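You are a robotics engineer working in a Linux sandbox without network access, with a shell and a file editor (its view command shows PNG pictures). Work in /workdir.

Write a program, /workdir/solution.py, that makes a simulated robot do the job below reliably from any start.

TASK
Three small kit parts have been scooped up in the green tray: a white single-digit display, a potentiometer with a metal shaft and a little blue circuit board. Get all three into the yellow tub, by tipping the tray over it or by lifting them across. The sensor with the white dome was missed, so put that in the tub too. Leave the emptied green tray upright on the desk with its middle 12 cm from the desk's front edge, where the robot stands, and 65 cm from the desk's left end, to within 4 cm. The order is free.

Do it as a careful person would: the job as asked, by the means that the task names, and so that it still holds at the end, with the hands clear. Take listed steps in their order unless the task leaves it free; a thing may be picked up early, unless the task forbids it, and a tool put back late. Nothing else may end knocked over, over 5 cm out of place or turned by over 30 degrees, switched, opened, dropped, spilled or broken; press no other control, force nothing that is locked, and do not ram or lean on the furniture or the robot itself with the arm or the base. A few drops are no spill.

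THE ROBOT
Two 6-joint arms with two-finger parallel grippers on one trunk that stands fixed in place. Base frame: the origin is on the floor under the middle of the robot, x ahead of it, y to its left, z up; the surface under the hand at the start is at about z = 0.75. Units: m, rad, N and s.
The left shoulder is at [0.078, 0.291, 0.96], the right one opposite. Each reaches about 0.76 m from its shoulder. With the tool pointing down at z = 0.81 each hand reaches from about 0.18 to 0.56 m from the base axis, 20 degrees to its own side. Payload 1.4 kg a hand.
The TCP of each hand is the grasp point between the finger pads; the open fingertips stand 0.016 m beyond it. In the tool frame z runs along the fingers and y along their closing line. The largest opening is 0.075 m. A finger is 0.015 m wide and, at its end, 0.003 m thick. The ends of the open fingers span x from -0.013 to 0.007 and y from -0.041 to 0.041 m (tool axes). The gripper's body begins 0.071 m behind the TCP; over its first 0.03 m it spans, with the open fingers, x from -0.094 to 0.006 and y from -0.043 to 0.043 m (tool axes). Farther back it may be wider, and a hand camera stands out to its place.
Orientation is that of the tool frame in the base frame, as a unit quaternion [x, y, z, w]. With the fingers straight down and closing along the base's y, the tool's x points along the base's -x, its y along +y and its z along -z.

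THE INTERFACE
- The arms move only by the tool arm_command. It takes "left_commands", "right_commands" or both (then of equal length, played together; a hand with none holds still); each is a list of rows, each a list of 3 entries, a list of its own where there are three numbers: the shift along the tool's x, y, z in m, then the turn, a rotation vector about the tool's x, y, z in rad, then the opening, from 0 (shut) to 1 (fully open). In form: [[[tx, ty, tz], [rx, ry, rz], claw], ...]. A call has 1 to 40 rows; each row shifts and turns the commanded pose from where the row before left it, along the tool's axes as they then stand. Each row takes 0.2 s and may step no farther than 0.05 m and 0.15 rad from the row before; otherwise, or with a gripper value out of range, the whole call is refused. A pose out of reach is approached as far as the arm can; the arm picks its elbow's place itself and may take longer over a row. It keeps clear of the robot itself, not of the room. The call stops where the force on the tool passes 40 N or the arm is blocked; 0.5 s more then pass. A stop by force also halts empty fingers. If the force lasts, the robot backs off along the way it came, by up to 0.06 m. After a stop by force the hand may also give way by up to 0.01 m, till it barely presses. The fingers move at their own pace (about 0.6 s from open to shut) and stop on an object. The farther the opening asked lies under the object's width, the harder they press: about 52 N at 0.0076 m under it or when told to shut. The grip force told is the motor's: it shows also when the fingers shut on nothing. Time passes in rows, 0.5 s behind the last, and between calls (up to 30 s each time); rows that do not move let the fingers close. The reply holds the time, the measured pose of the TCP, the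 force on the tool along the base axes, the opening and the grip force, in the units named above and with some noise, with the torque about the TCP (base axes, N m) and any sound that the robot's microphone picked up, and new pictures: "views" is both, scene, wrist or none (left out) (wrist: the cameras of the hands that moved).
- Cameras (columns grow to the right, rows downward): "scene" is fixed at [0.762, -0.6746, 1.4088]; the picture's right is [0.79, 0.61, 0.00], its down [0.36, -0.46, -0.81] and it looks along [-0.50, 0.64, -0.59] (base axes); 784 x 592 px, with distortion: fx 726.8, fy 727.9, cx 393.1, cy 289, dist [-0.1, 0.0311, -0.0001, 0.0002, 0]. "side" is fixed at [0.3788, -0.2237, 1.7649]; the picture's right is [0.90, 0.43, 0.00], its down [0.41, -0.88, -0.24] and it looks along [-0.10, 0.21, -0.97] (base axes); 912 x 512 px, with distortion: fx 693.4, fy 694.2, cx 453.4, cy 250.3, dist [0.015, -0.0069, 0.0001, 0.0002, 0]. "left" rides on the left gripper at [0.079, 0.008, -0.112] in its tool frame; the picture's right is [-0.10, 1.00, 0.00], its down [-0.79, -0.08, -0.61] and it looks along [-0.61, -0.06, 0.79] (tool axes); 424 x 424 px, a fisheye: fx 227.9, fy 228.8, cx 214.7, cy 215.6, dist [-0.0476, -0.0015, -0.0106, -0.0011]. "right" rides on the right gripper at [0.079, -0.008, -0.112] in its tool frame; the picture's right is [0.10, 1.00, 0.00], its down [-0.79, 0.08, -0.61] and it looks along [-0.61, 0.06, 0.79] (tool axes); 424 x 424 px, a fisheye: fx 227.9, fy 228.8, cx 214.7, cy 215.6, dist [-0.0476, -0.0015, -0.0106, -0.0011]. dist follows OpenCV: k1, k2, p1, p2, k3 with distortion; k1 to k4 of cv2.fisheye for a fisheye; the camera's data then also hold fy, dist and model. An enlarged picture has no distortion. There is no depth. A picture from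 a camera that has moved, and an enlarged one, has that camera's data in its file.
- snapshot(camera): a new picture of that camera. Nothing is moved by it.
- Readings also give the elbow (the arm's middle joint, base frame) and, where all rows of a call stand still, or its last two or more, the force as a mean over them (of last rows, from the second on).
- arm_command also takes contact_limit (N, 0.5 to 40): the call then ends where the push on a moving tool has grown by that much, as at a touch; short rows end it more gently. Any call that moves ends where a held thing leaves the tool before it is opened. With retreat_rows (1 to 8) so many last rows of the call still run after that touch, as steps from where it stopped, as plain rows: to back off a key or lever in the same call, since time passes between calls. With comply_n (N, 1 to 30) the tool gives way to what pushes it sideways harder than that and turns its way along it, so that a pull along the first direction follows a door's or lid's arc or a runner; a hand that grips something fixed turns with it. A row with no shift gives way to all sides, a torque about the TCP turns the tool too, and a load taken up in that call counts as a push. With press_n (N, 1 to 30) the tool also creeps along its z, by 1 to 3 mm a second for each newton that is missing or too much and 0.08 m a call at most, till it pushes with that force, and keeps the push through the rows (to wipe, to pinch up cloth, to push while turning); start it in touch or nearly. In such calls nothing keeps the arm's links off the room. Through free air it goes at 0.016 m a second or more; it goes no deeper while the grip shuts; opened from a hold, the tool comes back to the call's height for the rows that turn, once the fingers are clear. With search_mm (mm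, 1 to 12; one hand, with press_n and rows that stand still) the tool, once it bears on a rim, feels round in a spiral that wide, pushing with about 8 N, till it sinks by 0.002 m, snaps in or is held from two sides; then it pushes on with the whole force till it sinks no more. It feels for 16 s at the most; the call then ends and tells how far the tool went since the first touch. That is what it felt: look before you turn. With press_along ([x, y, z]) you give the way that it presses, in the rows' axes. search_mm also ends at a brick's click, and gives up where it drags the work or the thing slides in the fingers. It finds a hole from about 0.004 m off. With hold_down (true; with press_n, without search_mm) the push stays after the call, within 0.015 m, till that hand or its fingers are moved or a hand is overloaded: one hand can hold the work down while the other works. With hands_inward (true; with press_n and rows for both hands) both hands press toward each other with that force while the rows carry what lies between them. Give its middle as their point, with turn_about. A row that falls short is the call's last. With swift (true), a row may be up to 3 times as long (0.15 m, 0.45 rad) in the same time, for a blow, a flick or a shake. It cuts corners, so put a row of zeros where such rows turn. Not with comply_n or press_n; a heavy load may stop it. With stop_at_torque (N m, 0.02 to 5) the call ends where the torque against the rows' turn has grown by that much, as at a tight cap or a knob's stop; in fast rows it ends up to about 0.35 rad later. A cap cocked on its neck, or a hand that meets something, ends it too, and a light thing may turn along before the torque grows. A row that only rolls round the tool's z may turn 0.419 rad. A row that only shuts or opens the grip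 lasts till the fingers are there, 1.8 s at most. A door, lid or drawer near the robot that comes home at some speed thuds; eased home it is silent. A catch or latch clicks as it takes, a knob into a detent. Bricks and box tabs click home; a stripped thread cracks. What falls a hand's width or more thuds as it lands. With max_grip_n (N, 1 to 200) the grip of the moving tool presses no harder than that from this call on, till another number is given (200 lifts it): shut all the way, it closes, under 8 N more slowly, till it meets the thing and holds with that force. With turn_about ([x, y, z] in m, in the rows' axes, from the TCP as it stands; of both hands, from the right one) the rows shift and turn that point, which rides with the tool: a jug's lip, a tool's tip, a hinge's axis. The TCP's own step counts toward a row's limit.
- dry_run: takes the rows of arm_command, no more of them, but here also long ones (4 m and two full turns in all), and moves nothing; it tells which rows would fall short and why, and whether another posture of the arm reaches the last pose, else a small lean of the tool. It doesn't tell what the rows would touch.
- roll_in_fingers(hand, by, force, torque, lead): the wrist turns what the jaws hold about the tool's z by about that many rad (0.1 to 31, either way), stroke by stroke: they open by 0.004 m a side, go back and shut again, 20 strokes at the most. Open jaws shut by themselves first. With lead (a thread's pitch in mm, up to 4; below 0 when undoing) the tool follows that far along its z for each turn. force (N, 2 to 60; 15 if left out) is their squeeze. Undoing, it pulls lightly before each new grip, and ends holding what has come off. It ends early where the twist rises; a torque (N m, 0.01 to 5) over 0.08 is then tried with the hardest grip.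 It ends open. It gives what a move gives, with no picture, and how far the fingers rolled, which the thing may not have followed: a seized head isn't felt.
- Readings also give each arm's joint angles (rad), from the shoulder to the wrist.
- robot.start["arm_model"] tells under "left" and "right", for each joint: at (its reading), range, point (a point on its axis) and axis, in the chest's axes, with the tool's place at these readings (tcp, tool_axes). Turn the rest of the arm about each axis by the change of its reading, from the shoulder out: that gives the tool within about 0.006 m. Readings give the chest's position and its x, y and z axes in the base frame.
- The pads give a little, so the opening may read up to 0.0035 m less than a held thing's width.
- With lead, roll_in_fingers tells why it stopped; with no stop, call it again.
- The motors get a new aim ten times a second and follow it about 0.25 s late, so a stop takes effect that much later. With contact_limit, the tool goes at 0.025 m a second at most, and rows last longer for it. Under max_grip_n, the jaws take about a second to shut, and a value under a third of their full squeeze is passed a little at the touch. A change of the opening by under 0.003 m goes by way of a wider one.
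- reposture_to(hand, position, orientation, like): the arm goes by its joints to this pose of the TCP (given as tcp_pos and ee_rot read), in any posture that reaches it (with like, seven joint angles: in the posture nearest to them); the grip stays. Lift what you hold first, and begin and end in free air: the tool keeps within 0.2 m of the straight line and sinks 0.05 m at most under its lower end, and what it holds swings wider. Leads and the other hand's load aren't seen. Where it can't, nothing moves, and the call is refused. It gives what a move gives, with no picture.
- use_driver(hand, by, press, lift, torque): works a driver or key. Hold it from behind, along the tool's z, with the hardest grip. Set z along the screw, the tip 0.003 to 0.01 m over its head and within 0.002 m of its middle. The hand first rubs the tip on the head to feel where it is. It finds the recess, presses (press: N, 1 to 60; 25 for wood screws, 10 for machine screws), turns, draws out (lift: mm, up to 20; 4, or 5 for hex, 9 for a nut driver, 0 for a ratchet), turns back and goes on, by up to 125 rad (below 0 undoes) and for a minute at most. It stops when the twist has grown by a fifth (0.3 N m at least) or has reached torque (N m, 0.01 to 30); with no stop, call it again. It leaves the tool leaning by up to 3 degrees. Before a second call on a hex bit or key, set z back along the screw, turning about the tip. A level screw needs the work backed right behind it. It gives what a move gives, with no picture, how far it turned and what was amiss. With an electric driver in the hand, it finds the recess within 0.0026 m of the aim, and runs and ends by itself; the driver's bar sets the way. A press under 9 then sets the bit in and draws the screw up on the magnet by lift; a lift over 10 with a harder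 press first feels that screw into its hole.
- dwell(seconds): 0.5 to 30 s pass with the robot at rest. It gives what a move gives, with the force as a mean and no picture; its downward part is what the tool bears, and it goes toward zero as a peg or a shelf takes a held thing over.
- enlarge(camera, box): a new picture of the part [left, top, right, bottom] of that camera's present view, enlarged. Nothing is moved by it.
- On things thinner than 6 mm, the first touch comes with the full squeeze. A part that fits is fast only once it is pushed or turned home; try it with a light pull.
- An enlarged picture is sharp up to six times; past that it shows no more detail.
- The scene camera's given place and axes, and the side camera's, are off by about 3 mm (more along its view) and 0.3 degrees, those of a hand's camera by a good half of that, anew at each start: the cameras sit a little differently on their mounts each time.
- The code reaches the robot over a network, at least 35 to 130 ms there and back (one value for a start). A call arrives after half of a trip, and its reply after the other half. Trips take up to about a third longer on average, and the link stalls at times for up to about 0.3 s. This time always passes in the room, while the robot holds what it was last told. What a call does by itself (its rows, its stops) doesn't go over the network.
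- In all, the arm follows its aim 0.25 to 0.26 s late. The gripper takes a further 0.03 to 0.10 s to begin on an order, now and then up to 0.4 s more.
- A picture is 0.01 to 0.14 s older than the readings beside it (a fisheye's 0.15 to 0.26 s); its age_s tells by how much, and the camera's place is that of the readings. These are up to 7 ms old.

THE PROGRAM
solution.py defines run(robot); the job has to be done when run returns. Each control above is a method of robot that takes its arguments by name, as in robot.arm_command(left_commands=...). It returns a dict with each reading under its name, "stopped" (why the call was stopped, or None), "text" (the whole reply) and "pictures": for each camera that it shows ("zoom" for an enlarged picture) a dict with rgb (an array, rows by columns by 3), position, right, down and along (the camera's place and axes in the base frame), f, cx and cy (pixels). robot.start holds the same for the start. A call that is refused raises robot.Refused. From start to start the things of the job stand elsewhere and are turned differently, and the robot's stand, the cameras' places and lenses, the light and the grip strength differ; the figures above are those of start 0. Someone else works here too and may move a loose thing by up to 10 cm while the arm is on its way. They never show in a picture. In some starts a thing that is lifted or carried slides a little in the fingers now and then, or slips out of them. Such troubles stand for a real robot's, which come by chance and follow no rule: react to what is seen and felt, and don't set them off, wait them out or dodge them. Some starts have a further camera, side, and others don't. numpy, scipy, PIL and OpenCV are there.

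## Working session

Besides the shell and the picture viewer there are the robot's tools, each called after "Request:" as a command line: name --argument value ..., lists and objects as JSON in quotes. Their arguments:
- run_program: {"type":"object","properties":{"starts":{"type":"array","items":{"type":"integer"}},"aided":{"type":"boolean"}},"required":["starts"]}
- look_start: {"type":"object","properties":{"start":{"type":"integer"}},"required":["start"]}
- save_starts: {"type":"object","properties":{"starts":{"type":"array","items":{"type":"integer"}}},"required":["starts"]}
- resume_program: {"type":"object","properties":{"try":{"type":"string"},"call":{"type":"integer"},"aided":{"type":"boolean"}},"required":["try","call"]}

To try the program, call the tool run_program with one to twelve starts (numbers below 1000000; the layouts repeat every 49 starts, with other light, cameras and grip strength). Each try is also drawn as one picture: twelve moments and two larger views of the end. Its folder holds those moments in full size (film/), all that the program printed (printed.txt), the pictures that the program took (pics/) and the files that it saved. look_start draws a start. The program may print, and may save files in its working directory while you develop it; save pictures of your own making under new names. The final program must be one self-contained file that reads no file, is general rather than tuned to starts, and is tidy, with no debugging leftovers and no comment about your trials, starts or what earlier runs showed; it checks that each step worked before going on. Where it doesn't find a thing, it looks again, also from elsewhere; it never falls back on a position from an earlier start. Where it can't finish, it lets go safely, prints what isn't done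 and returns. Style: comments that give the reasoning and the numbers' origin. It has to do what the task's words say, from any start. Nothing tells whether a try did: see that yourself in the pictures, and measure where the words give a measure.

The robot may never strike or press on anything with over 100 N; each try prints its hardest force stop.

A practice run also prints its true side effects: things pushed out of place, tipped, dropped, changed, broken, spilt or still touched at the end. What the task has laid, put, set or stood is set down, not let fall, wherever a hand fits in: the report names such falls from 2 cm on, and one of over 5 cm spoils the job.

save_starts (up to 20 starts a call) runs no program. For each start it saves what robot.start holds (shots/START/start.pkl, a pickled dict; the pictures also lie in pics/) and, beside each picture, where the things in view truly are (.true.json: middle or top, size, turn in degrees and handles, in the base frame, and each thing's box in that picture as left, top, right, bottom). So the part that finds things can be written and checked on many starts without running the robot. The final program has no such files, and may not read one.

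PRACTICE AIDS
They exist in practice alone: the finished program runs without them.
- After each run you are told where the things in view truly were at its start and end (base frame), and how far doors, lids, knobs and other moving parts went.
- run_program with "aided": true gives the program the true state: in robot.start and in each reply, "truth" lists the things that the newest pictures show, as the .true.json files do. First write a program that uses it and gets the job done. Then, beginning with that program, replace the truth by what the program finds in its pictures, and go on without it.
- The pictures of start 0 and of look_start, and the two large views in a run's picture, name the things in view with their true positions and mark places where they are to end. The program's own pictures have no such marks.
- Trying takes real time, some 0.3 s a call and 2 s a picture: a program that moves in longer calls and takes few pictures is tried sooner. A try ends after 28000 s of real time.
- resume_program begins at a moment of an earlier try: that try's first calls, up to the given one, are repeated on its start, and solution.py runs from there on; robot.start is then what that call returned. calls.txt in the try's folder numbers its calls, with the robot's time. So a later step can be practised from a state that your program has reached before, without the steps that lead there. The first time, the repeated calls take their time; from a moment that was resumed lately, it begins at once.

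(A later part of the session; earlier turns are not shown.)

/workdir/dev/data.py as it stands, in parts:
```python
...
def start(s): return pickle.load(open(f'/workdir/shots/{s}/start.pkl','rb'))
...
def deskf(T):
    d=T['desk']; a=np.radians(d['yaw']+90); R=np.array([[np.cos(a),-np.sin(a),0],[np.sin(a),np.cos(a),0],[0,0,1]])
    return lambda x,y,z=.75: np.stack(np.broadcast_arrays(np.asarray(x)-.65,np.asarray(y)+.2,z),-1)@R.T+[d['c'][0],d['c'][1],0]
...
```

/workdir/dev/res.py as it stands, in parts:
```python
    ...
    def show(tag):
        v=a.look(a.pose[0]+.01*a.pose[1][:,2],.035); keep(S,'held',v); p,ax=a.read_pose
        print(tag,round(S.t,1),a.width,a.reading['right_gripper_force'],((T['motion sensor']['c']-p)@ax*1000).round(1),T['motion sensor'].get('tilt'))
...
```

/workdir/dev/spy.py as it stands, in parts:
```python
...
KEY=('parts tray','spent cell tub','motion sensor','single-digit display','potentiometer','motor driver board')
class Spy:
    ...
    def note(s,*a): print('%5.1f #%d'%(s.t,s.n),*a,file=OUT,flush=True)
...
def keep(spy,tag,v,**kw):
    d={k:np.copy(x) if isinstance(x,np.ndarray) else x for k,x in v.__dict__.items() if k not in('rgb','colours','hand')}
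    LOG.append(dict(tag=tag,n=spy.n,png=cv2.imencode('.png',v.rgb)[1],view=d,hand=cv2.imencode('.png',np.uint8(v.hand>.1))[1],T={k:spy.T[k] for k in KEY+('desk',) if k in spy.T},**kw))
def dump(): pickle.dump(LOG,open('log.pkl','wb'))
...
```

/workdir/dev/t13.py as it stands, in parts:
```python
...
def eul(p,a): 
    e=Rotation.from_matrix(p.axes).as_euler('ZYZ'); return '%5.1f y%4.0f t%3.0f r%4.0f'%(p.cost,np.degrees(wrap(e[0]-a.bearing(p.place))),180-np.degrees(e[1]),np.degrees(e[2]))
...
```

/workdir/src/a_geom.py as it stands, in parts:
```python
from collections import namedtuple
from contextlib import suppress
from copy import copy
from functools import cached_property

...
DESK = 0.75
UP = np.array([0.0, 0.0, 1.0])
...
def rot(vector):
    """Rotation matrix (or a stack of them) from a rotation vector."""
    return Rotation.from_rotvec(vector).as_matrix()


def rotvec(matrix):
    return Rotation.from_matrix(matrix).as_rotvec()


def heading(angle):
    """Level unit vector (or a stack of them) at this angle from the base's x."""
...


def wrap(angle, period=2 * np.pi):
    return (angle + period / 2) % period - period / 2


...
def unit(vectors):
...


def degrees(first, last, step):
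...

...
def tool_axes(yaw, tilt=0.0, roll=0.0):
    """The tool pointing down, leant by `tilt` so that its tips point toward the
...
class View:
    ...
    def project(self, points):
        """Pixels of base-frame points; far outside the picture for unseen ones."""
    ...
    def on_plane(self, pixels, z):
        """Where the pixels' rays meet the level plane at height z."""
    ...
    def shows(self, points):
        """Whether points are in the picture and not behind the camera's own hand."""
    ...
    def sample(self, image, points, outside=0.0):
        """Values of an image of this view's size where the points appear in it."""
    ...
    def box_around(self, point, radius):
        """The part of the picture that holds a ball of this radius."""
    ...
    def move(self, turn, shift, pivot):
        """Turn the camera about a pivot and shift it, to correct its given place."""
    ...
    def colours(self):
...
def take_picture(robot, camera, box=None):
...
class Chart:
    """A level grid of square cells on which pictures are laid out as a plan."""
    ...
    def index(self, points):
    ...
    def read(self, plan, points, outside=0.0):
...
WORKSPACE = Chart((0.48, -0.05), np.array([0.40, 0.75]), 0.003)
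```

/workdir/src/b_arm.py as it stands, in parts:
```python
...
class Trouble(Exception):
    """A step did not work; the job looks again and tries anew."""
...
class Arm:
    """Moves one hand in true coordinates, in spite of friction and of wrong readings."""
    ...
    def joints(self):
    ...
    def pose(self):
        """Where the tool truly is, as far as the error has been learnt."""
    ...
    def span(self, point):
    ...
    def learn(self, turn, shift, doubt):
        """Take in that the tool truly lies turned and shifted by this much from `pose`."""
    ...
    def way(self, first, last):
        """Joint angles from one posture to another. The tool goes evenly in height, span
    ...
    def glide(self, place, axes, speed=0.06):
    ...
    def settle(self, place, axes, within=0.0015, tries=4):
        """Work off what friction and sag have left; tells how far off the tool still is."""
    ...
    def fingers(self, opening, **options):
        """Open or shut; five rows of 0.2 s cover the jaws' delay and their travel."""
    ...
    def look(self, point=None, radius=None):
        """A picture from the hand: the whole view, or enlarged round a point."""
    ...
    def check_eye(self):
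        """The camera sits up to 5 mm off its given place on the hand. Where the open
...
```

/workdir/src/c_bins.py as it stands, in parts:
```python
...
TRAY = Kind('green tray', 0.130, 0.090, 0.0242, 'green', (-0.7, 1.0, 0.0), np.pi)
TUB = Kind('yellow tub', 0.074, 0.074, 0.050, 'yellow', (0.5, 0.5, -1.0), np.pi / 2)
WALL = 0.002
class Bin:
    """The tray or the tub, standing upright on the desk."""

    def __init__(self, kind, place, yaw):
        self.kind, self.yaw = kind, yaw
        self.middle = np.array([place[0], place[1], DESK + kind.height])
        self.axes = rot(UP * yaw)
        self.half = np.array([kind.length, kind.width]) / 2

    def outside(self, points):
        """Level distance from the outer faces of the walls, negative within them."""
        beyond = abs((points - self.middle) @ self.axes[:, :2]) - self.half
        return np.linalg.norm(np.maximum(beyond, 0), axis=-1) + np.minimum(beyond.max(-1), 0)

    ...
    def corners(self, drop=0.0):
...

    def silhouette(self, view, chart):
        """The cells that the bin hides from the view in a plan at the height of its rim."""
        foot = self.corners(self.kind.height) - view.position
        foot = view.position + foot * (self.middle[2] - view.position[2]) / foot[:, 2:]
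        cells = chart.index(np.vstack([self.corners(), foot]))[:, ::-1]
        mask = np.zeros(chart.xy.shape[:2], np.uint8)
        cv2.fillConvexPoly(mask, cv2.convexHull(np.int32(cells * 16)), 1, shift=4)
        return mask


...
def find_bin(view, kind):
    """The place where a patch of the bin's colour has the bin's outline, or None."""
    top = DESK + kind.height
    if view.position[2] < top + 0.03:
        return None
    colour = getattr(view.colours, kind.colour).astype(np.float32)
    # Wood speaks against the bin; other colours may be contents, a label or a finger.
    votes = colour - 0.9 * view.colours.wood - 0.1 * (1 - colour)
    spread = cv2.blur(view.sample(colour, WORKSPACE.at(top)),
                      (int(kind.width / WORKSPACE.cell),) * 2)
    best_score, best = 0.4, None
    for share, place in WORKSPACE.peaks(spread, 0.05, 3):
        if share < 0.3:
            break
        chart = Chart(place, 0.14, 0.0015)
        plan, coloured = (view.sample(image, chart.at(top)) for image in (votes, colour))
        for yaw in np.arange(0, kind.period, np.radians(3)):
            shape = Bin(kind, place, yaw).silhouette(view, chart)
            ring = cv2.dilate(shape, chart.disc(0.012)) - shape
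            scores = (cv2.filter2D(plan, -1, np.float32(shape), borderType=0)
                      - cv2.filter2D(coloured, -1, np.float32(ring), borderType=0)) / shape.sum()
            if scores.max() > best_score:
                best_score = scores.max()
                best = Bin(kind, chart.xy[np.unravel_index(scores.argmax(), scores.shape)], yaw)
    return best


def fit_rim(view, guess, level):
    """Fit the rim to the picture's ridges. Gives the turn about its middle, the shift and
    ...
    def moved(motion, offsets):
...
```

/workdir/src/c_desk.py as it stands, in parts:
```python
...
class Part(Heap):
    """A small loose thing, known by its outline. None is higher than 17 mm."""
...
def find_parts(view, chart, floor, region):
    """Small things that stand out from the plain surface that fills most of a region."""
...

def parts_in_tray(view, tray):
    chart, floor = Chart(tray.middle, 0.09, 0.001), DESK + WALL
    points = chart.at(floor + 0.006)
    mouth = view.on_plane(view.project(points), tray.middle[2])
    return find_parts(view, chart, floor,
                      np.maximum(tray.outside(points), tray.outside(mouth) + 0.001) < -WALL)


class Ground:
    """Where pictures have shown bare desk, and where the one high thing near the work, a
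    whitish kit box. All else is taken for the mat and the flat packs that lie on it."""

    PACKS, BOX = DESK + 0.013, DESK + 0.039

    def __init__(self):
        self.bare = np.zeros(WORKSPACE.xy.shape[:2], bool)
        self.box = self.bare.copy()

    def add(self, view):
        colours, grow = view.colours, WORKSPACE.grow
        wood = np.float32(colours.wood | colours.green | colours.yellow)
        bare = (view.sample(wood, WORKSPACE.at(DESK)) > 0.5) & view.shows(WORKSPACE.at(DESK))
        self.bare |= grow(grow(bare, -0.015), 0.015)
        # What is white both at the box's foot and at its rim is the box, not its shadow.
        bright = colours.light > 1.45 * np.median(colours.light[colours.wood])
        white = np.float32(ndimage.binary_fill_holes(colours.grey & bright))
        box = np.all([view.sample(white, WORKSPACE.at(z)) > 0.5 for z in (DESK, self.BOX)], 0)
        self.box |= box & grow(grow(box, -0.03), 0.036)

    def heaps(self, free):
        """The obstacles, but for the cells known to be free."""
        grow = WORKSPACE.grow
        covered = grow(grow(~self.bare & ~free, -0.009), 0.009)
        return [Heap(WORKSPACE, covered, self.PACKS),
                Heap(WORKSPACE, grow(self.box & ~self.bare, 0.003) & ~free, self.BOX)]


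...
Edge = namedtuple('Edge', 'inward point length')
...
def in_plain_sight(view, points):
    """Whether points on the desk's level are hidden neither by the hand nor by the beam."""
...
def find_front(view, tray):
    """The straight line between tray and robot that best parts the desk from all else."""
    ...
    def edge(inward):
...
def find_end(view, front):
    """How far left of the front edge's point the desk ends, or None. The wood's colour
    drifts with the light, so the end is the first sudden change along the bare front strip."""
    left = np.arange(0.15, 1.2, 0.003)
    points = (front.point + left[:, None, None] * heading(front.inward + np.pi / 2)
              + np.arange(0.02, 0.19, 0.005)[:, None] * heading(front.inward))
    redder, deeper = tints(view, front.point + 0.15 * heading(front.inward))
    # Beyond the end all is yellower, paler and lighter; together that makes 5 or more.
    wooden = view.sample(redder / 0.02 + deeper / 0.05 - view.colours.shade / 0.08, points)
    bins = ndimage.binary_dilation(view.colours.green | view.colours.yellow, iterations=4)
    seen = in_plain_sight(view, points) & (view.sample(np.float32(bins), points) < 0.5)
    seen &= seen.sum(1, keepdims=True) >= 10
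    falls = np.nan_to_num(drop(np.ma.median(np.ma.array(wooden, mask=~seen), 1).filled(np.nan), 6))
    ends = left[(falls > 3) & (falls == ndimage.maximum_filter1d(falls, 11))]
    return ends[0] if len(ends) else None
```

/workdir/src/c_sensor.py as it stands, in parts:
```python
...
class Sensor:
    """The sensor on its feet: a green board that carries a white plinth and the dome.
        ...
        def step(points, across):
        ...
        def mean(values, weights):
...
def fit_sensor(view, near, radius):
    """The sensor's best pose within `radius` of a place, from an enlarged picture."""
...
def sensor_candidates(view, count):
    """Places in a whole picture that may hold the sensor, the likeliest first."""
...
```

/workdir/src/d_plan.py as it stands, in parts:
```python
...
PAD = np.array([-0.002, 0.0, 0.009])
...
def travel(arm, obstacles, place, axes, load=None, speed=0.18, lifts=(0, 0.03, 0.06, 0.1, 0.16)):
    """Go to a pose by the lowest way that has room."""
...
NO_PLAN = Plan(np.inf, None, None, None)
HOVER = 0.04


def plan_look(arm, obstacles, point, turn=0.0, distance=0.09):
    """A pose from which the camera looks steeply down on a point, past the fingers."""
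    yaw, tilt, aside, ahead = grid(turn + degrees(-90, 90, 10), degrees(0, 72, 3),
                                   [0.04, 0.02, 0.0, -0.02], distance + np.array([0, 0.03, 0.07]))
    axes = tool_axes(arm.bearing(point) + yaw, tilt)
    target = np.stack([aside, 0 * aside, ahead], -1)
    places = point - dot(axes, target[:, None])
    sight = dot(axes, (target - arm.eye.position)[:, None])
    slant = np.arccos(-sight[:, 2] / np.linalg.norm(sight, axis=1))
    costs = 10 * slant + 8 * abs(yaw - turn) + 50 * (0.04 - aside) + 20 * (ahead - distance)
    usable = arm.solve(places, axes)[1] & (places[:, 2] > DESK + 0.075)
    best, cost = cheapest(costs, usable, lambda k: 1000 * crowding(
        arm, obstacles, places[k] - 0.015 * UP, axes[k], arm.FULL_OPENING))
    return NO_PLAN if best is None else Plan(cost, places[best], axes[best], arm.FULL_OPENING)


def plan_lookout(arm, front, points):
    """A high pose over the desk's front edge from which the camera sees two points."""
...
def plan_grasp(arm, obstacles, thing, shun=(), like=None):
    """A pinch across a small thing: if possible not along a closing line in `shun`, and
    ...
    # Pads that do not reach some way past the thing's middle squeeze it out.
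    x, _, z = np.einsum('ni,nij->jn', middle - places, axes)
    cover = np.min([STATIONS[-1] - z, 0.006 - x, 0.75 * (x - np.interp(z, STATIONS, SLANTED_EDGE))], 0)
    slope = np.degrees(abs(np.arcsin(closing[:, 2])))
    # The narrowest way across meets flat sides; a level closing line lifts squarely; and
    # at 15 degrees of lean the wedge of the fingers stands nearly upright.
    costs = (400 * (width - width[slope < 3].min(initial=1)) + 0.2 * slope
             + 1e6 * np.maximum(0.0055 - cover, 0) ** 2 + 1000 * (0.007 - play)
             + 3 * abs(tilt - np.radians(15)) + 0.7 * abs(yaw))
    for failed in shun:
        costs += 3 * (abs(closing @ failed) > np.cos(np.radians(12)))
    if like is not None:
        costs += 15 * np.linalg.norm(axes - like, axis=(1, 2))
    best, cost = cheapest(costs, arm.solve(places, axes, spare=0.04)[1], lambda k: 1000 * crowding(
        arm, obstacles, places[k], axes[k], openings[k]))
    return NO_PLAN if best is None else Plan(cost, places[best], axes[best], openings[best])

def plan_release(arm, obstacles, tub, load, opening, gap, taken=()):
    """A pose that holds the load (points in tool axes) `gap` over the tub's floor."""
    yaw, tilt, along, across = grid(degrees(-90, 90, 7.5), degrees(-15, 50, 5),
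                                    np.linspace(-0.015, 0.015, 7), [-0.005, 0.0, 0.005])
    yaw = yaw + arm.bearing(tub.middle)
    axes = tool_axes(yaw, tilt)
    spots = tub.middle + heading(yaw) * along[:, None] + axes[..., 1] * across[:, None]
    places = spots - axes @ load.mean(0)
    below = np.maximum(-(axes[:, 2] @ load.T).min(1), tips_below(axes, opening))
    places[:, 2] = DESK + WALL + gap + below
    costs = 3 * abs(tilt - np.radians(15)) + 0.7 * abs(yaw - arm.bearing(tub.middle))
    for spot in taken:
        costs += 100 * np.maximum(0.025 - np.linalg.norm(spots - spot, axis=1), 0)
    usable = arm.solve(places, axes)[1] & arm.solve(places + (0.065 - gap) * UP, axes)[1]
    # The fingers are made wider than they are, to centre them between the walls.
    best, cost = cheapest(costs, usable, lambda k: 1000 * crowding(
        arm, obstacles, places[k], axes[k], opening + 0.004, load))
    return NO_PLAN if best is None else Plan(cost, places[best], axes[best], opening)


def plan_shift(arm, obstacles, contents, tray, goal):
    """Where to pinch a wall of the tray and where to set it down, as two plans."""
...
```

```bash
cd /workdir; cp src/f_job.py dev/f_job_old.py; python - <<'E'
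def sub(p,a,b,n=1):
    s=open(p).read(); assert s.count(a)>=1,(p,a); open(p,'w').write(s.replace(a,b) if n==0 else s.replace(a,b,n))
sub('src/a_geom.py','from collections import namedtuple','from collections import Counter, namedtuple')
sub('src/a_geom.py','from functools import cached_property','from functools import cached_property, partial')
sub('src/c_desk.py','''    bins = ndimage.binary_dilation(view.colours.green | view.colours.yellow, iterations=4)
    seen = in_plain_sight(view, points) & (view.sample(np.float32(bins), points) < 0.5)
''','''    hiding = ndimage.binary_dilation(view.colours.green | view.colours.yellow | (view.hand > 0), iterations=4)
    seen = in_plain_sight(view, points) & (view.sample(np.float32(hiding), points) < 0.5)
''')
s=open('src/c_desk.py').read(); a=s.index('def parts_in_tray'); b=s.index('class Ground')
s=s[:a]+'''def open_floor(view, container):
    """A chart round a bin, and the cells of its floor that no wall hides."""
    chart = Chart(container.middle, 0.09, 0.001)
    points = chart.at(DESK + WALL + 0.006)
    mouth = view.on_plane(view.project(points), container.middle[2])
    return chart, np.maximum(container.outside(points), container.outside(mouth) + 0.001) < -WALL


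def parts_in_tray(view, tray):
    chart, region = open_floor(view, tray)
    return find_parts(view, chart, DESK + WALL, region)


def filling(view, tub):
    """How much (m^2) of the tub's floor is covered."""
    chart, region = open_floor(view, tub)
    points = chart.at(DESK + WALL + 0.006)
    covered = view.sample(np.float32(view.colours.yellow), points) < 0.5
    return np.sum(covered & region & view.shows(points)) * chart.cell ** 2


'''+s[b:]
s=s.replace('''    def heaps(self, free):''','''    def newcomers(self, view, before, bins):
        """Places of small things that lie on what was bare wood, or that an earlier picture
        from the same camera did not show."""
        points, grow, now = WORKSPACE.at(DESK + 0.008), WORKSPACE.grow, view.colours
        odd = grow(self.bare, -0.012) & (view.sample(np.float32(now.wood), points) < 0.5)
        if before:
            changes = [ndimage.gaussian_filter(getattr(now, name) - getattr(before.colours, name), 1.0)
                       for name in ('red', 'blue', 'shade')]
            odd |= view.sample(np.linalg.norm(changes, axis=0), points) > 0.3
        odd &= in_plain_sight(view, WORKSPACE.at(DESK))
        for known in bins:
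            odd &= ~grow(known.silhouette(view, WORKSPACE, DESK + 0.008), 0.004)
        groups, count = ndimage.label(grow(grow(grow(odd, 0.003), -0.006), 0.003))
        # The things cover 2 to 8 cm^2, and look up to three times as large from aslant.
        return [points[groups == index].mean(0) for index in range(1, count + 1)
                if 1e-4 < np.sum(groups == index) * WORKSPACE.cell ** 2 < 25e-4]

    def heaps(self, free):''')
open('src/c_desk.py','w').write(s)
sub('src/c_bins.py','''    def silhouette(self, view, chart):
        """The cells that the bin hides from the view in a plan at the height of its rim."""
        foot = self.corners(self.kind.height) - view.position
        foot = view.position + foot * (self.middle[2] - view.position[2]) / foot[:, 2:]
        cells = chart.index(np.vstack([self.corners(), foot]))[:, ::-1]
''','''    def silhouette(self, view, chart, z):
        """The cells that the bin takes up in a view that is laid out at height z."""
        rays = np.vstack([self.corners(), self.corners(self.kind.height)]) - view.position
        cells = chart.index(view.position + rays * (z - view.position[2]) / rays[:, 2:])[:, ::-1]
''')
sub('src/c_bins.py','silhouette(view, chart)\n','silhouette(view, chart, top)\n')
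sub('src/c_bins.py','''    """The tray or the tub, standing upright on the desk."""

    def __init__(self, kind, place, yaw):
        self.kind, self.yaw = kind, yaw
''','''    """The tray or the tub, standing upright on the desk; `rough` until its rim is fitted."""

    def __init__(self, kind, place, yaw, rough=False):
        self.kind, self.yaw, self.rough = kind, yaw, rough
''')
sub('src/c_bins.py','scores.shape)], yaw)','scores.shape)], yaw, True)')
sub('src/d_plan.py','HOVER = 0.04\n','''HOVER = 0.04
# A load is carried this far over the desk: 3 cm clear of the tub, the highest thing near.
CARRY = TUB.height + 0.03
''')
sub('src/d_plan.py','(0.065 - gap) * UP','(CARRY - gap) * UP')
sub('src/d_plan.py','def plan_look(arm, obstacles, point, turn=0.0, distance=0.09):','def plan_look(arm, obstacles, point, distance):')
sub('src/d_plan.py','turn + degrees(-90, 90, 10)','degrees(-90, 90, 10)')
sub('src/d_plan.py','abs(yaw - turn)','abs(yaw)')
E
cat > src/f_job.py <<'E'
from d_plan import *


# ---------------------------------------------------------------- knowing the room

class Bench:
    """The two arms, and what their pictures and the fixed cameras have shown."""

    def __init__(self, robot):
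        self.robot = robot
        self.arms = [Arm(robot, 'left'), Arm(robot, 'right')]
        self.cameras = [name for name in robot.start['pictures'] if name not in ('left', 'right')]
        self.fixed, self.bins, self.ground = {}, {}, Ground()

    def clutter(self, around=None):
        cells = WORKSPACE.at(DESK)
        free = np.zeros(cells.shape[:2], bool)
        for known in self.bins.values():
            free |= known.outside(cells) < 0.008
        if around is not None:
            # A thing that is to be taken stands free by at least a finger's thickness.
            free |= np.linalg.norm((cells - around.middle)[..., :2], axis=-1) < 0.029
        return self.ground.heaps(free)

    def obstacles(self, around=None):
        return [*self.clutter(around), *self.bins.values()]

    def park(self, arm):
        """Beside its own shoulder a hand is clear of the other arm and of the cameras."""
        bearing = arm.outward * np.radians(50)
        place = arm.chain.base * [1, 1, 0] + 0.25 * heading(bearing) + 0.96 * UP
        at, axes = arm.pose
        if arm.span(at) < 0.22 and at[2] > 0.85:
            # Folded so tightly, the hand would sweep its camera through the shoulder.
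            arm.glide(at + 0.08 * heading(arm.bearing(at)) + 0.04 * UP, axes, speed=0.12)
        if np.linalg.norm(at - place) > 0.03:
            travel(arm, self.obstacles(), place, tool_axes(bearing, np.radians(20)))

    def use(self, arm):
        """Give one arm the room, and learn its errors if they are not known yet."""
        for other in self.arms:
            if other is not arm:
                self.park(other)
        if not arm.sightings:
            self.park(arm)
            arm.fingers(arm.FULL_OPENING)
            arm.check_eye()
            for kind in sorted((TUB, TRAY), key=lambda kind: kind not in self.bins):
                self.inspect(arm, kind)
                self.ground.add(arm.look())
        return arm

    def look_from_above(self, arm, point, distance=0.09):
        plan = plan_look(arm, self.obstacles(), point, distance)
        if plan.place is None:
            raise Trouble(f'the {arm.side} hand cannot get over what it is to look at')
        if arm.opening:
            arm.opening = plan.opening
        travel(arm, self.obstacles(), plan.place, plan.axes)

    def enlarge(self, name, point, radius):
        return take_picture(self.robot, name, self.fixed[name].box_around(point, radius))

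    def sweep(self, arm):
        """Whole pictures from a hand that goes over its side of the desk and the middle."""
        for x, y in ((0.28, -0.15), (0.28, 0.15), (0.46, 0.3), (0.46, 0.0)):
            self.look_from_above(arm, np.array([x, arm.outward * y, DESK]), 0.2)
            yield arm.look()

    def vantages(self):
        """Whole pictures from ever more places, each with its camera's name and the means
        to enlarge it."""
        self.survey()
        for name, view in self.fixed.items():
            yield name, view, partial(self.enlarge, name)
        for arm in reversed(self.arms):
            for view in self.sweep(self.use(arm)):
                yield arm.side, view, arm.look

    def survey(self):
        """With the arms out of the way, find tray and tub from the fixed cameras."""
        for arm in self.arms:
            self.park(arm)
        self.fixed = {name: take_picture(self.robot, name) for name in self.cameras}
        for kind in (TRAY, TUB):
            best = 0.3
            for name, view in self.fixed.items():
                guess = find_bin(view, kind)
                if guess:
                    zoom = self.enlarge(name, guess.middle, kind.length / 2 + 0.04)
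                    turn, shift, share = fit_rim(zoom, guess, level=True)
                    if share > best:
                        best, self.bins[kind] = share, Bin(kind, guess.middle + shift, guess.yaw + turn[2])
                if best > 0.7:
                    break

    def search(self, arm, kind):
        """Find a bin that is not where it was, or that the fixed cameras did not show."""
        def views():
            yield arm.look()
            yield from (take_picture(self.robot, name) for name in self.cameras)
            yield from self.sweep(arm)

        found = next(filter(None, (find_bin(view, kind) for view in views())), None)
        if not found:
            raise Trouble(f'the {kind.name} is out of sight')
        self.bins[kind] = found

    def inspect(self, arm, kind):
        """Look closely at a bin, learning both its place and the arm's error. Gives the
        picture, with its camera set exactly to the bin."""
        for attempt in range(4):
            if attempt or kind not in self.bins:
                self.search(arm, kind)
            known = self.bins[kind]
            self.look_from_above(arm, known.middle)
            view = arm.look(known.middle, kind.length / 2 + 0.04)
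            guess = find_bin(view, kind)
            turned, shift, share = fit_rim(view, guess, level=False) if guess else (0, 0, 0)
            if share > 0.5:
                break
        else:
            raise Trouble(f'the {kind.name} was not seen from close by')
        middle, axes = guess.middle + shift, rot(turned) @ guess.axes
        yaw = np.arctan2(axes[1, 0], axes[0, 0])
        twist = wrap(known.yaw - yaw, kind.period)
        # A difference within the arm's likely error is put down to the arm, a larger one
        # to the bin having been moved. Its height and its level rim hold either way.
        slack = 1.0 if arm.sightings else 3.0
        unmoved = (not known.rough and np.linalg.norm(middle - known.middle) < 0.014 * slack
                   and abs(twist) < np.radians(4) * slack)
        true = Bin(kind, known.middle, yaw + twist) if unmoved else Bin(kind, middle, yaw)
        place, tool = arm.pose
        righting = true.axes @ axes.T
        doubt = np.array([0.008, 0.008, 0.02, 0.004, 0.004, 0.001]) * (1 if share > 0.75 else 3)
        if not unmoved:
            doubt[2:5] = 1.0
        arm.learn(righting, true.middle + righting @ (place - middle) - place, doubt)
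        change = arm.pose[1] @ tool.T
        long_side = change @ axes[:, 0]
        found = Bin(kind, arm.pose[0] + change @ (middle - place), np.arctan2(long_side[1], long_side[0]))
        view.move(found.axes @ axes.T, found.middle - middle, middle)
        self.bins[kind] = found
        return view

    def glance(self, arm, kind):
        """Check a bin's place from where the hand is; tells how far it was off."""
        known = self.bins[kind]
        view = arm.look(known.middle, kind.length / 2 + 0.04)
        # The fingers hide part of the rim, so a third of it has to do.
        best = 0.3
        for guess in filter(None, (known, find_bin(view, kind))):
            turned, shift, share = fit_rim(view, guess, level=True)
            if share > best:
                best, self.bins[kind] = share, Bin(kind, guess.middle + shift, guess.yaw + turned[2])
        if self.bins[kind] is known:
            self.search(arm, kind)
            return np.inf
        found = self.bins[kind]
        return (np.linalg.norm(found.middle - known.middle)
                + kind.length / 2 * abs(wrap(found.yaw - known.yaw, kind.period)))

    def lookout(self, arm, front, expected):
        """A picture from between the tray and where the desk's end is expected. Its camera
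        is turned until the tray shows in its known place, so the hand's own tilt drops out."""
        tray = self.bins[TRAY]
        far = front.point + 0.08 * heading(front.inward) + expected * heading(front.inward + np.pi / 2)
        plan = plan_lookout(arm, front, np.array([tray.middle, far]))
        arm.opening = plan.opening
        travel(arm, self.obstacles(), plan.place, plan.axes)
        view = arm.look()
        seen = find_bin(view, TRAY)
        if not seen:
            return None
        turn = np.cross(*unit(np.array([seen.middle, tray.middle]) - view.position))
        view.move(rot(turn), np.zeros(3), view.position)
        return view if np.linalg.norm(turn) < np.radians(3) else None


# ---------------------------------------------------------------- the job

FROM_FRONT, FROM_LEFT, PARTS = 0.12, 0.65, 3
# Shut jaws that read less than this hold none of the small things.
EMPTY = 0.003
# What a hand has taken: its points in tool axes and the grasp that took it.
Load = namedtuple('Load', 'arm points grasp is_sensor')


class Job(Bench):
    def __init__(self, robot):
        super().__init__(robot)
        self.goal = self.sensor = self.parts = self.carrier = None
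        self.load = self.let_go = self.last_touch = None
        self.parts_done, self.sensor_done, self.sensor_touched = 0, False, False
        self.filled, self.spots, self.shun, self.dismissed = 0.0, [], [], []
        self.before = {}
        self.shaken, self.checked, self.tries = False, False, Counter()

    def begin(self):
        self.survey()
        for view in self.fixed.values():
            self.ground.add(view)
        self.before = self.fixed

    # The tray

    def find_goal(self):
        """Measure the tray's goal from the desk's edges; two pictures must agree on the end."""
        arm = self.use(self.arms[0])

        def front_in(views):
            # Chance lines, such as the side of a thing on the desk, are under 0.25 m long.
            edges = [find_front(view, self.bins[TRAY]) for view in views]
            return max((edge for edge in edges if edge.length > 0.3),
                       key=lambda edge: edge.length, default=None)

        front, goals = front_in(self.fixed.values()), []
        for expected in FROM_LEFT + np.array([0.05, -0.1, 0.2, -0.25, 0.0]):
            square_on = Edge(0.0, np.r_[self.bins[TRAY].middle[:2] - [0.2, 0], DESK], 0.0)
            view = self.lookout(arm, front or square_on, expected)
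            front = front or (view and front_in([view]))
            end = view and front and find_end(view, front)
            if not end:
                self.inspect(arm, TRAY)
                continue
            goal = (front.point + FROM_FRONT * heading(front.inward)
                    + (end - FROM_LEFT) * heading(front.inward + np.pi / 2))
            for other in goals:
                if np.linalg.norm(goal - other) < 0.025:
                    self.goal = (goal + other) / 2
                    return
            goals.append(goal)
        raise Trouble("the desk's edges were not seen")

    def tray_off(self):
        return np.linalg.norm((self.bins[TRAY].middle - self.goal)[:2])

    def hover(self, arm, plan, obstacles):
        arm.opening = plan.opening
        travel(arm, obstacles, plan.place + HOVER * UP, plan.axes)

    def approach(self, arm, plan, back):
        """Come in two stages, so that the hand is in line before it is among things. Tells
        how far short it stayed; over 7 mm, it has met something."""
        arm.glide(plan.place + back, plan.axes)
        arm.settle(plan.place + back, plan.axes, within=0.0015, tries=3)
        arm.glide(plan.place, plan.axes, speed=0.03)
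        return arm.settle(plan.place, plan.axes, tries=2)

    def carried(self, plan, before):
        """A plan that has gone along with the tray since it stood as `before`."""
        now = self.bins[TRAY]
        turn = rot(UP * wrap(now.yaw - before.yaw, TRAY.period))
        return plan._replace(place=now.middle + turn @ (plan.place - before.middle), axes=turn @ plan.axes)

    def shift_tray(self):
        """Pinch a wall and carry the tray to its goal, just clear of the desk."""
        def plans(arm):
            return plan_shift(arm, [*self.clutter(), self.bins[TUB]], self.parts or [],
                              self.bins[TRAY], self.goal)

        arm = self.use(min(self.arms, key=lambda arm: plans(arm)[0].cost + 8 * arm.span(self.goal)))
        self.parts = parts_in_tray(self.inspect(arm, TRAY), self.bins[TRAY])
        pinch, end = plans(arm)
        if pinch.place is None:
            raise Trouble('the tray is out of reach')
        self.hover(arm, pinch, self.obstacles())
        tray = self.bins[TRAY]
        if self.glance(arm, TRAY) > 0.012:
            return
        pinch, tray = self.carried(pinch, tray), self.bins[TRAY]
        if self.approach(arm, pinch, -0.02 * pinch.axes[:, 2]) > 0.007:
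            raise Trouble("the fingers did not get over the tray's wall")
        if not 0.0004 < arm.fingers(0.0, max_grip_n=35) < 0.005:
            raise Trouble("the fingers do not hold the tray's wall")
        self.ground.bare |= tray.outside(WORKSPACE.at(DESK)) < 0
        rim = tray.rim()[0][::3]
        load = (np.vstack([rim, rim - 0.016 * UP]) - pinch.place) @ pinch.axes
        arm.glide(pinch.place + 0.008 * UP, pinch.axes, speed=0.03)
        travel(arm, [self.clutter()[1], self.bins[TUB]], end.place + 0.008 * UP, end.axes, load, speed=0.07)
        arm.glide(end.place, end.axes, speed=0.03)
        arm.settle(end.place, end.axes, within=0.003, tries=2)
        turn = end.axes @ pinch.axes.T
        self.bins[TRAY] = Bin(TRAY, end.place + turn @ (tray.middle - pinch.place),
                              tray.yaw + rotvec(turn)[2], rough=True)
        arm.fingers(pinch.opening)
        arm.glide(end.place + HOVER * UP, end.axes)
        self.parts = parts_in_tray(self.inspect(arm, TRAY), self.bins[TRAY])

    # Taking the small things

    def best_arm(self, thing):
        """The arm that can both take a thing there and set it down in the tub."""
        load = PAD + 0.012 * np.vstack([np.eye(3), -np.eye(3)])

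        def cost(arm):
            return (plan_grasp(arm, self.obstacles(thing), thing).cost
                    + plan_release(arm, self.obstacles(), self.bins[TUB], load, 0.034, 0.012).cost
                    + 8 * arm.span(thing.middle))

        return min(self.arms, key=cost)

    def arm_for(self, place):
        """The best arm for a small thing whose shape is not known yet."""
        chart = Chart(place, 0.02, 0.002)
        return self.best_arm(Part(chart, np.linalg.norm(chart.xy - place[:2], axis=-1) < 0.012, DESK + WALL))

    def take_from_tray(self, is_sensor=False):
        self.carrier = self.carrier or self.arm_for(self.bins[TRAY].middle)
        arm = self.use(self.carrier)
        self.parts = parts_in_tray(self.inspect(arm, TRAY), self.bins[TRAY])
        if not self.parts:
            return
        tray, obstacles = self.bins[TRAY], self.obstacles()
        plan, part = min(((plan_grasp(arm, obstacles + [p for p in self.parts if p is not part],
                                      part, self.shun), part) for part in self.parts),
                         key=lambda option: option[0].cost)
        if plan.place is None:
            self.carrier = None
            raise Trouble('the parts are out of reach')
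        self.hover(arm, plan, obstacles)
        if self.glance(arm, TRAY) < 0.012:
            self.pick(arm, self.carried(plan, tray), (part.cloud - plan.place) @ plan.axes, is_sensor)

    def locate_sensor(self):
        """Enlarge the likeliest places of each whole picture until one shows the sensor."""
        for _, view, enlarge in self.vantages():
            for place in sensor_candidates(view, 6):
                zoom = enlarge(place, 0.04)
                sensor = fit_sensor(zoom, place, 0.012)
                if sensor.likeness > 0.52:
                    sensor.middle = zoom.on_plane(zoom.project(sensor.middle), Sensor.STANDING)
                    return sensor
        raise Trouble('the sensor was not found')

    def sight_sensor(self, arm):
        """Measure the sensor from the hand. Its height is known, which sets the arm's."""
        known = self.sensor
        found = fit_sensor(arm.look(known.middle, 0.04), known.middle, 0.022)
        if found.likeness < 0.4:
            self.sensor = None
            raise Trouble('the sensor is not where it was')
        shift = np.r_[known.middle[:2], Sensor.STANDING] - found.middle
        slack = 0.004 if np.linalg.norm(shift) < 0.02 else 1.0
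        place = arm.pose[0]
        arm.learn(np.eye(3), shift, np.array([1, 1, 1, slack, slack, 0.001]))
        found.middle = found.middle + arm.pose[0] - place
        self.sensor = found
        return found

    def take_in_sight(self, arm, sight, is_sensor):
        """Take a thing outside the tray. The arm's error changes with its posture, so
        `sight` measures the thing anew until the hand hovers where it is to grasp."""
        plan = NO_PLAN
        for _ in range(5):
            thing = sight()
            last, obstacles = plan, self.obstacles(thing)
            plan = plan_grasp(arm, obstacles, thing, self.shun, last.axes)
            if plan.place is None:
                raise Trouble('a thing lies out of reach')
            if (last.place is not None and np.linalg.norm(plan.place - last.place) < 0.012
                    and np.linalg.norm(plan.axes - last.axes) < 0.16):
                break
            self.hover(arm, plan, obstacles)
        self.pick(arm, plan, (thing.cloud - plan.place) @ plan.axes, is_sensor)

    def take_sensor(self):
        self.sensor = self.sensor or self.locate_sensor()
        arm = self.use(self.best_arm(self.sensor))
        self.look_from_above(arm, self.sensor.middle)
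        self.take_in_sight(arm, partial(self.sight_sensor, arm), True)

    def sight_stray(self, arm, place):
        """The small thing that lies at a place, on the wood or on the mat."""
        view, chart = arm.look(place, 0.06), Chart(place, 0.05, 0.001)
        region = np.linalg.norm(chart.xy - place[:2], axis=-1) < 0.05
        floor = DESK + 0.002 * (WORKSPACE.read(np.float32(self.ground.bare), place[None])[0] < 0.5)
        for known in self.bins.values():
            region &= known.silhouette(view, chart, floor + 0.006) == 0
        near = [part for part in find_parts(view, chart, floor, region)
                if 1.2e-4 < part.area < 12e-4 and np.linalg.norm(part.middle - place) < 0.025]
        if not near:
            self.dismissed.append(place)
            raise Trouble('what looked like a dropped thing is none')
        return min(near, key=lambda part: np.linalg.norm(part.middle - place))

    def take_stray(self, is_sensor):
        """Look for a thing that was dropped, nearest first to where it was last held."""
        for name, view, _ in self.vantages():
            places = [place for place in self.ground.newcomers(view, self.before.get(name), self.bins.values())
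                      if all(np.linalg.norm(place - other) > 0.02 for other in self.dismissed)
                      and np.linalg.norm((place - self.last_touch)[:2]) < 0.45]
            if places:
                place = min(places, key=lambda place: np.linalg.norm(place - self.last_touch))
                break
        else:
            self.tries[self.fetch_sensor if is_sensor else self.fetch_part] += 3
            raise Trouble('the dropped thing is out of sight')
        arm = self.use(self.arm_for(place))
        self.look_from_above(arm, place)
        if is_sensor:
            upright = fit_sensor(arm.look(place, 0.04), place, 0.022)
            if upright.likeness > 0.52:
                self.sensor = upright
                return
        self.take_in_sight(arm, partial(self.sight_stray, arm, place), is_sensor)

    def fetch_part(self):
        self.take_stray(False)

    def fetch_sensor(self):
        self.take_from_tray(True)
        if not self.parts:
            self.take_stray(True)
        self.parts = []

    def pick(self, arm, plan, points, is_sensor):
        """Pinch and lift a thing whose points are given in tool axes."""
        self.shun.append(plan.axes[:, 1])
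        self.last_touch = plan.place
        if is_sensor:
            self.sensor, self.sensor_touched = None, True
        if self.approach(arm, plan, -0.02 * plan.axes[:, 2]) > 0.007:
            raise Trouble('the fingers met something on their way in')
        if arm.fingers(0.0, max_grip_n=20) < EMPTY:
            raise Trouble('the fingers caught nothing')
        self.load = Load(arm, points[::len(points) // 80 + 1], plan, is_sensor)
        arm.glide(plan.place + CARRY * UP, plan.axes)
        self.hold_on()
        self.shun.clear()

    # Into the tub

    def hold_on(self):
        if self.load.arm.width < EMPTY:
            raise Trouble('the thing has slipped out')

    def deliver(self):
        """Set the load down in the tub, a little higher once other things lie there."""
        arm, points = self.load.arm, self.load.points
        gap = 0.014 if self.spots else 0.007
        off = np.inf
        for _ in range(5):
            self.hold_on()
            plan = plan_release(arm, self.obstacles(), self.bins[TUB], points, arm.width + 0.009, gap, self.spots)
            if plan.place is None:
                raise Trouble('the tub is out of reach')
            travel(arm, self.obstacles(), plan.place + (CARRY - gap) * UP, plan.axes, points, speed=0.12)
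            if off < 0.008:
                break
            off = self.glance(arm, TUB)
        else:
            raise Trouble('the tub does not stay in one place')
        # Things in the tub are up to 25 mm high; what stops the load sooner is the rim.
        if self.approach(arm, plan, (CARRY - 0.012 - gap) * UP) > 0.025:
            raise Trouble("the load met the tub's rim")
        self.hold_on()
        arm.fingers(plan.opening)
        self.load, self.let_go, self.last_touch = None, self.load, plan.place
        self.spots.append(np.r_[(plan.place + plan.axes @ points.mean(0))[:2], self.bins[TUB].middle[2]])
        arm.glide(plan.place + 0.07 * UP, plan.axes)

    def count(self):
        """A thing is in the tub if more of its floor is covered than before."""
        filled = filling(self.inspect(self.use(self.let_go.arm), TUB), self.bins[TUB])
        if filled > self.filled + 0.8e-4:
            self.sensor_done |= self.let_go.is_sensor
            self.parts_done += not self.let_go.is_sensor
        self.filled, self.let_go = filled, None

    # Keeping order

    def recover(self):
        """After a trouble: keep what is still held, get the hands clear, and look afresh."""
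        if self.load and self.load.arm.fingers(0.0) < EMPTY:
            self.load, self.let_go, self.last_touch = None, self.load, self.load.arm.pose[0]
        for arm in self.arms:
            place, axes = arm.pose
            if not (self.load and self.load.arm is arm):
                arm.opening = max(arm.opening, arm.width + 0.008, 0.02)
                if place[2] < DESK + CARRY:
                    arm.fingers(arm.opening)
            if place[2] < DESK + CARRY:
                arm.glide(np.r_[place[:2], DESK + CARRY + 0.015], axes)
        if not self.load:
            self.survey()
        self.shaken = False

    def put_back(self):
        """A load that cannot be delivered is set down where it was taken."""
        arm, points, grasp, _ = self.load
        travel(arm, self.obstacles(), grasp.place + CARRY * UP, grasp.axes, points, speed=0.12)
        arm.glide(grasp.place + 0.002 * UP, grasp.axes, speed=0.04)
        arm.fingers(arm.width + 0.009)
        self.load = None
        arm.glide(grasp.place + CARRY * UP, grasp.axes)

    def next_step(self):
        """The first step that is needed and has not used up its tries."""
        sensor_astray = not self.sensor_done and self.sensor_touched and not self.sensor
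        found_bins = len(self.bins) == 2
        steps = [(self.recover, self.shaken, 40),
                 (self.deliver, self.load, 16),
                 (self.put_back, self.load, 6),
                 (self.count, self.let_go, 16),
                 (self.begin, not self.before, 3),
                 (self.find_goal, self.goal is None, 3),
                 (self.shift_tray, found_bins and self.goal is not None and self.tray_off() > 0.025, 8),
                 (self.take_from_tray, found_bins and self.parts != [], 14),
                 (self.fetch_part, self.last_touch is not None and self.parts == []
                  and self.parts_done < PARTS, 6),
                 (self.fetch_sensor, sensor_astray, 6),
                 (self.take_sensor, found_bins and not self.sensor_done, 6),
                 (self.survey, not self.checked, 4)]
        if self.load:
            steps = steps[:3]
        return next((step for step, needed, limit in steps if needed and self.tries[step] < limit), None)

    def work(self):
        while step := self.next_step():
            self.tries[step] += 1
            self.checked = step == self.survey
            try:
                step()
            except (Trouble, self.robot.Refused) as trouble:
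                print(f'Trouble in {step.__name__}: {trouble}')
                self.shaken = True

    def undone(self):
        placed = self.goal is not None and self.tray_off() < 0.035
        return [text for text, done in (
            (f'only {self.parts_done} of the {PARTS} parts were seen to reach the tub', self.parts_done >= PARTS),
            ('the tray is not known to be empty', self.parts == []),
            ('the sensor was not seen to reach the tub', self.sensor_done),
            ('the tray is not at its place', placed)) if not done]


def run(robot):
    job = Job(robot)
    job.work()
    undone = job.undone()
    print('Not done: ' + '; '.join(undone) if undone else 'Done.')
E
cat > dev/watch.py <<'E'
from spy import *
import f_job,d_plan,functools
from f_job import *
from t13 import eul
from data import deskf
mm=lambda x:(np.asarray(x)*1000).round(1)
def trace(spy,obj,name,before=None,after=None):
    f=getattr(obj,name)
    @functools.wraps(f)
    def g(*a,**k):
        if before: before(*a,**k)
        try: r=f(*a,**k)
        except Trouble as e:
            if not hasattr(e,'seen'): e.seen=1; spy.note('TROUBLE',name,e)
            raise
        if after: after(r,*a,**k)
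        return r
    setattr(obj,name,g)
def instrument(S,J):
    T=S.T
    def err(k):
        t=T.get(KEY[0] if k is TRAY else KEY[1]); b=J.bins.get(k)
        if not b: return ['none']
        if not t: return [b.middle[:2].round(3),np.degrees(b.yaw).round(1)]
        return mm((b.middle-t['c'])[:2]),np.degrees(wrap(b.yaw-np.radians(t['yaw']),k.period)).round(1)
    def insp(r,arm,k,*a): S.note('inspect',arm.side,k.name,*err(k),np.degrees(arm.error[:6]).round(1),mm(arm.error[6:]).round()); keep(S,'inspect '+k.name,r,bin=(J.bins[k].middle,J.bins[k].yaw))
    trace(S,J,'inspect',after=insp)
    trace(S,J,'glance',after=lambda r,arm,k:S.note('glance',k.name,mm(r),*err(k)))
    def surv(r):
        S.note('survey',*err(TRAY),*err(TUB))
        for c,v in J.fixed.items(): keep(S,'parked '+c,v)
    trace(S,J,'survey',after=surv)
    trace(S,J,'search',before=lambda arm,k:S.note('SEARCH',k.name))
    trace(S,J,'approach',after=lambda r,arm,p,*a:S.note('approach',arm.side,mm(r),eul(p,arm),'o',mm(p.opening),'err',mm(arm.pose[0]-p.place),'bend %.2f'%(arm.joints[2]-.24)))
    trace(S,J,'sight_sensor',after=lambda r,arm:S.note('sight',round(r.likeness,2),r.middle,np.degrees(r.yaw).round()))
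    trace(S,J,'sight_stray',after=lambda r,arm,p:S.note('stray',p,r.middle,int(r.area*1e6)))
    trace(S,J,'lookout',after=lambda r,*a:r and keep(S,'lookout',r))
    trace(S,J,'count',after=lambda r:S.note('count',J.parts_done,J.sensor_done,int(J.filled*1e6)))
    def goal(r):
        S.note('goal',J.goal)
        if 'desk' in T: S.note('goal err',mm((J.goal-deskf(T)(.28,.1))@rot(UP*np.radians(T['desk']['yaw']+90))))
    trace(S,J,'find_goal',after=goal)
    for n in('shift_tray','take_from_tray','take_sensor','find_goal','recover','fetch_part','fetch_sensor','deliver','put_back'):
        trace(S,J,n,before=lambda *a,n=n:S.note('==',n))
    for a in J.arms:
        trace(S,a,'fingers',after=lambda r,o,**k:S.note('  fingers',round(o,4),r))
        trace(S,a,'check_eye',after=lambda r,a=a:S.note('  eye',a.side,r,mm(a.eye_error)))
        trace(S,a,'look',after=lambda r,*p,a=a:keep(S,('zoom ' if p else 'wide ')+a.side,r,pose=a.pose,at=p))
    def fs(r,v,near,rad): S.note('  fit_sensor',near,round(r.likeness,2)); keep(S,'sensor',v,near=near,r=rad)
    trace(S,f_job,'fit_sensor',after=fs)
    trace(S,f_job,'parts_in_tray',after=lambda r,*a:S.note('  parts',[int(p.area*1e6) for p in r]))
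    trace(S,f_job,'find_front',after=lambda r,*a:S.note('  front',round(np.degrees(r.inward),1),r.point,round(r.length,2)))
    trace(S,f_job,'find_end',after=lambda r,*a:S.note('  end',r))
    trace(S,f_job,'fit_rim',after=lambda r,*a,**k:r[2]<.7 and S.note('  rim share',round(r[2],2)))
    trace(S,J.ground,'newcomers',after=lambda r,*a:S.note('  newcomers',[p[:2].round(3) for p in r]))
def run(robot,side=True):
    S=Spy(robot,side); J=Job(S); instrument(S,J)
    try: J.work(); print(J.undone() or 'Done')
    except Exception: S.note(traceback.format_exc()); print('CRASH',traceback.format_exc()[-200:])
    dump()
E
printf "import sys; sys.path.insert(0,'/workdir/dev')\nimport watch\ndef run(robot): watch.run(robot,False)\n" > solution.py; cd dev; python -c "import watch"; rm -f notes.txt
```

```text
(no output)
```

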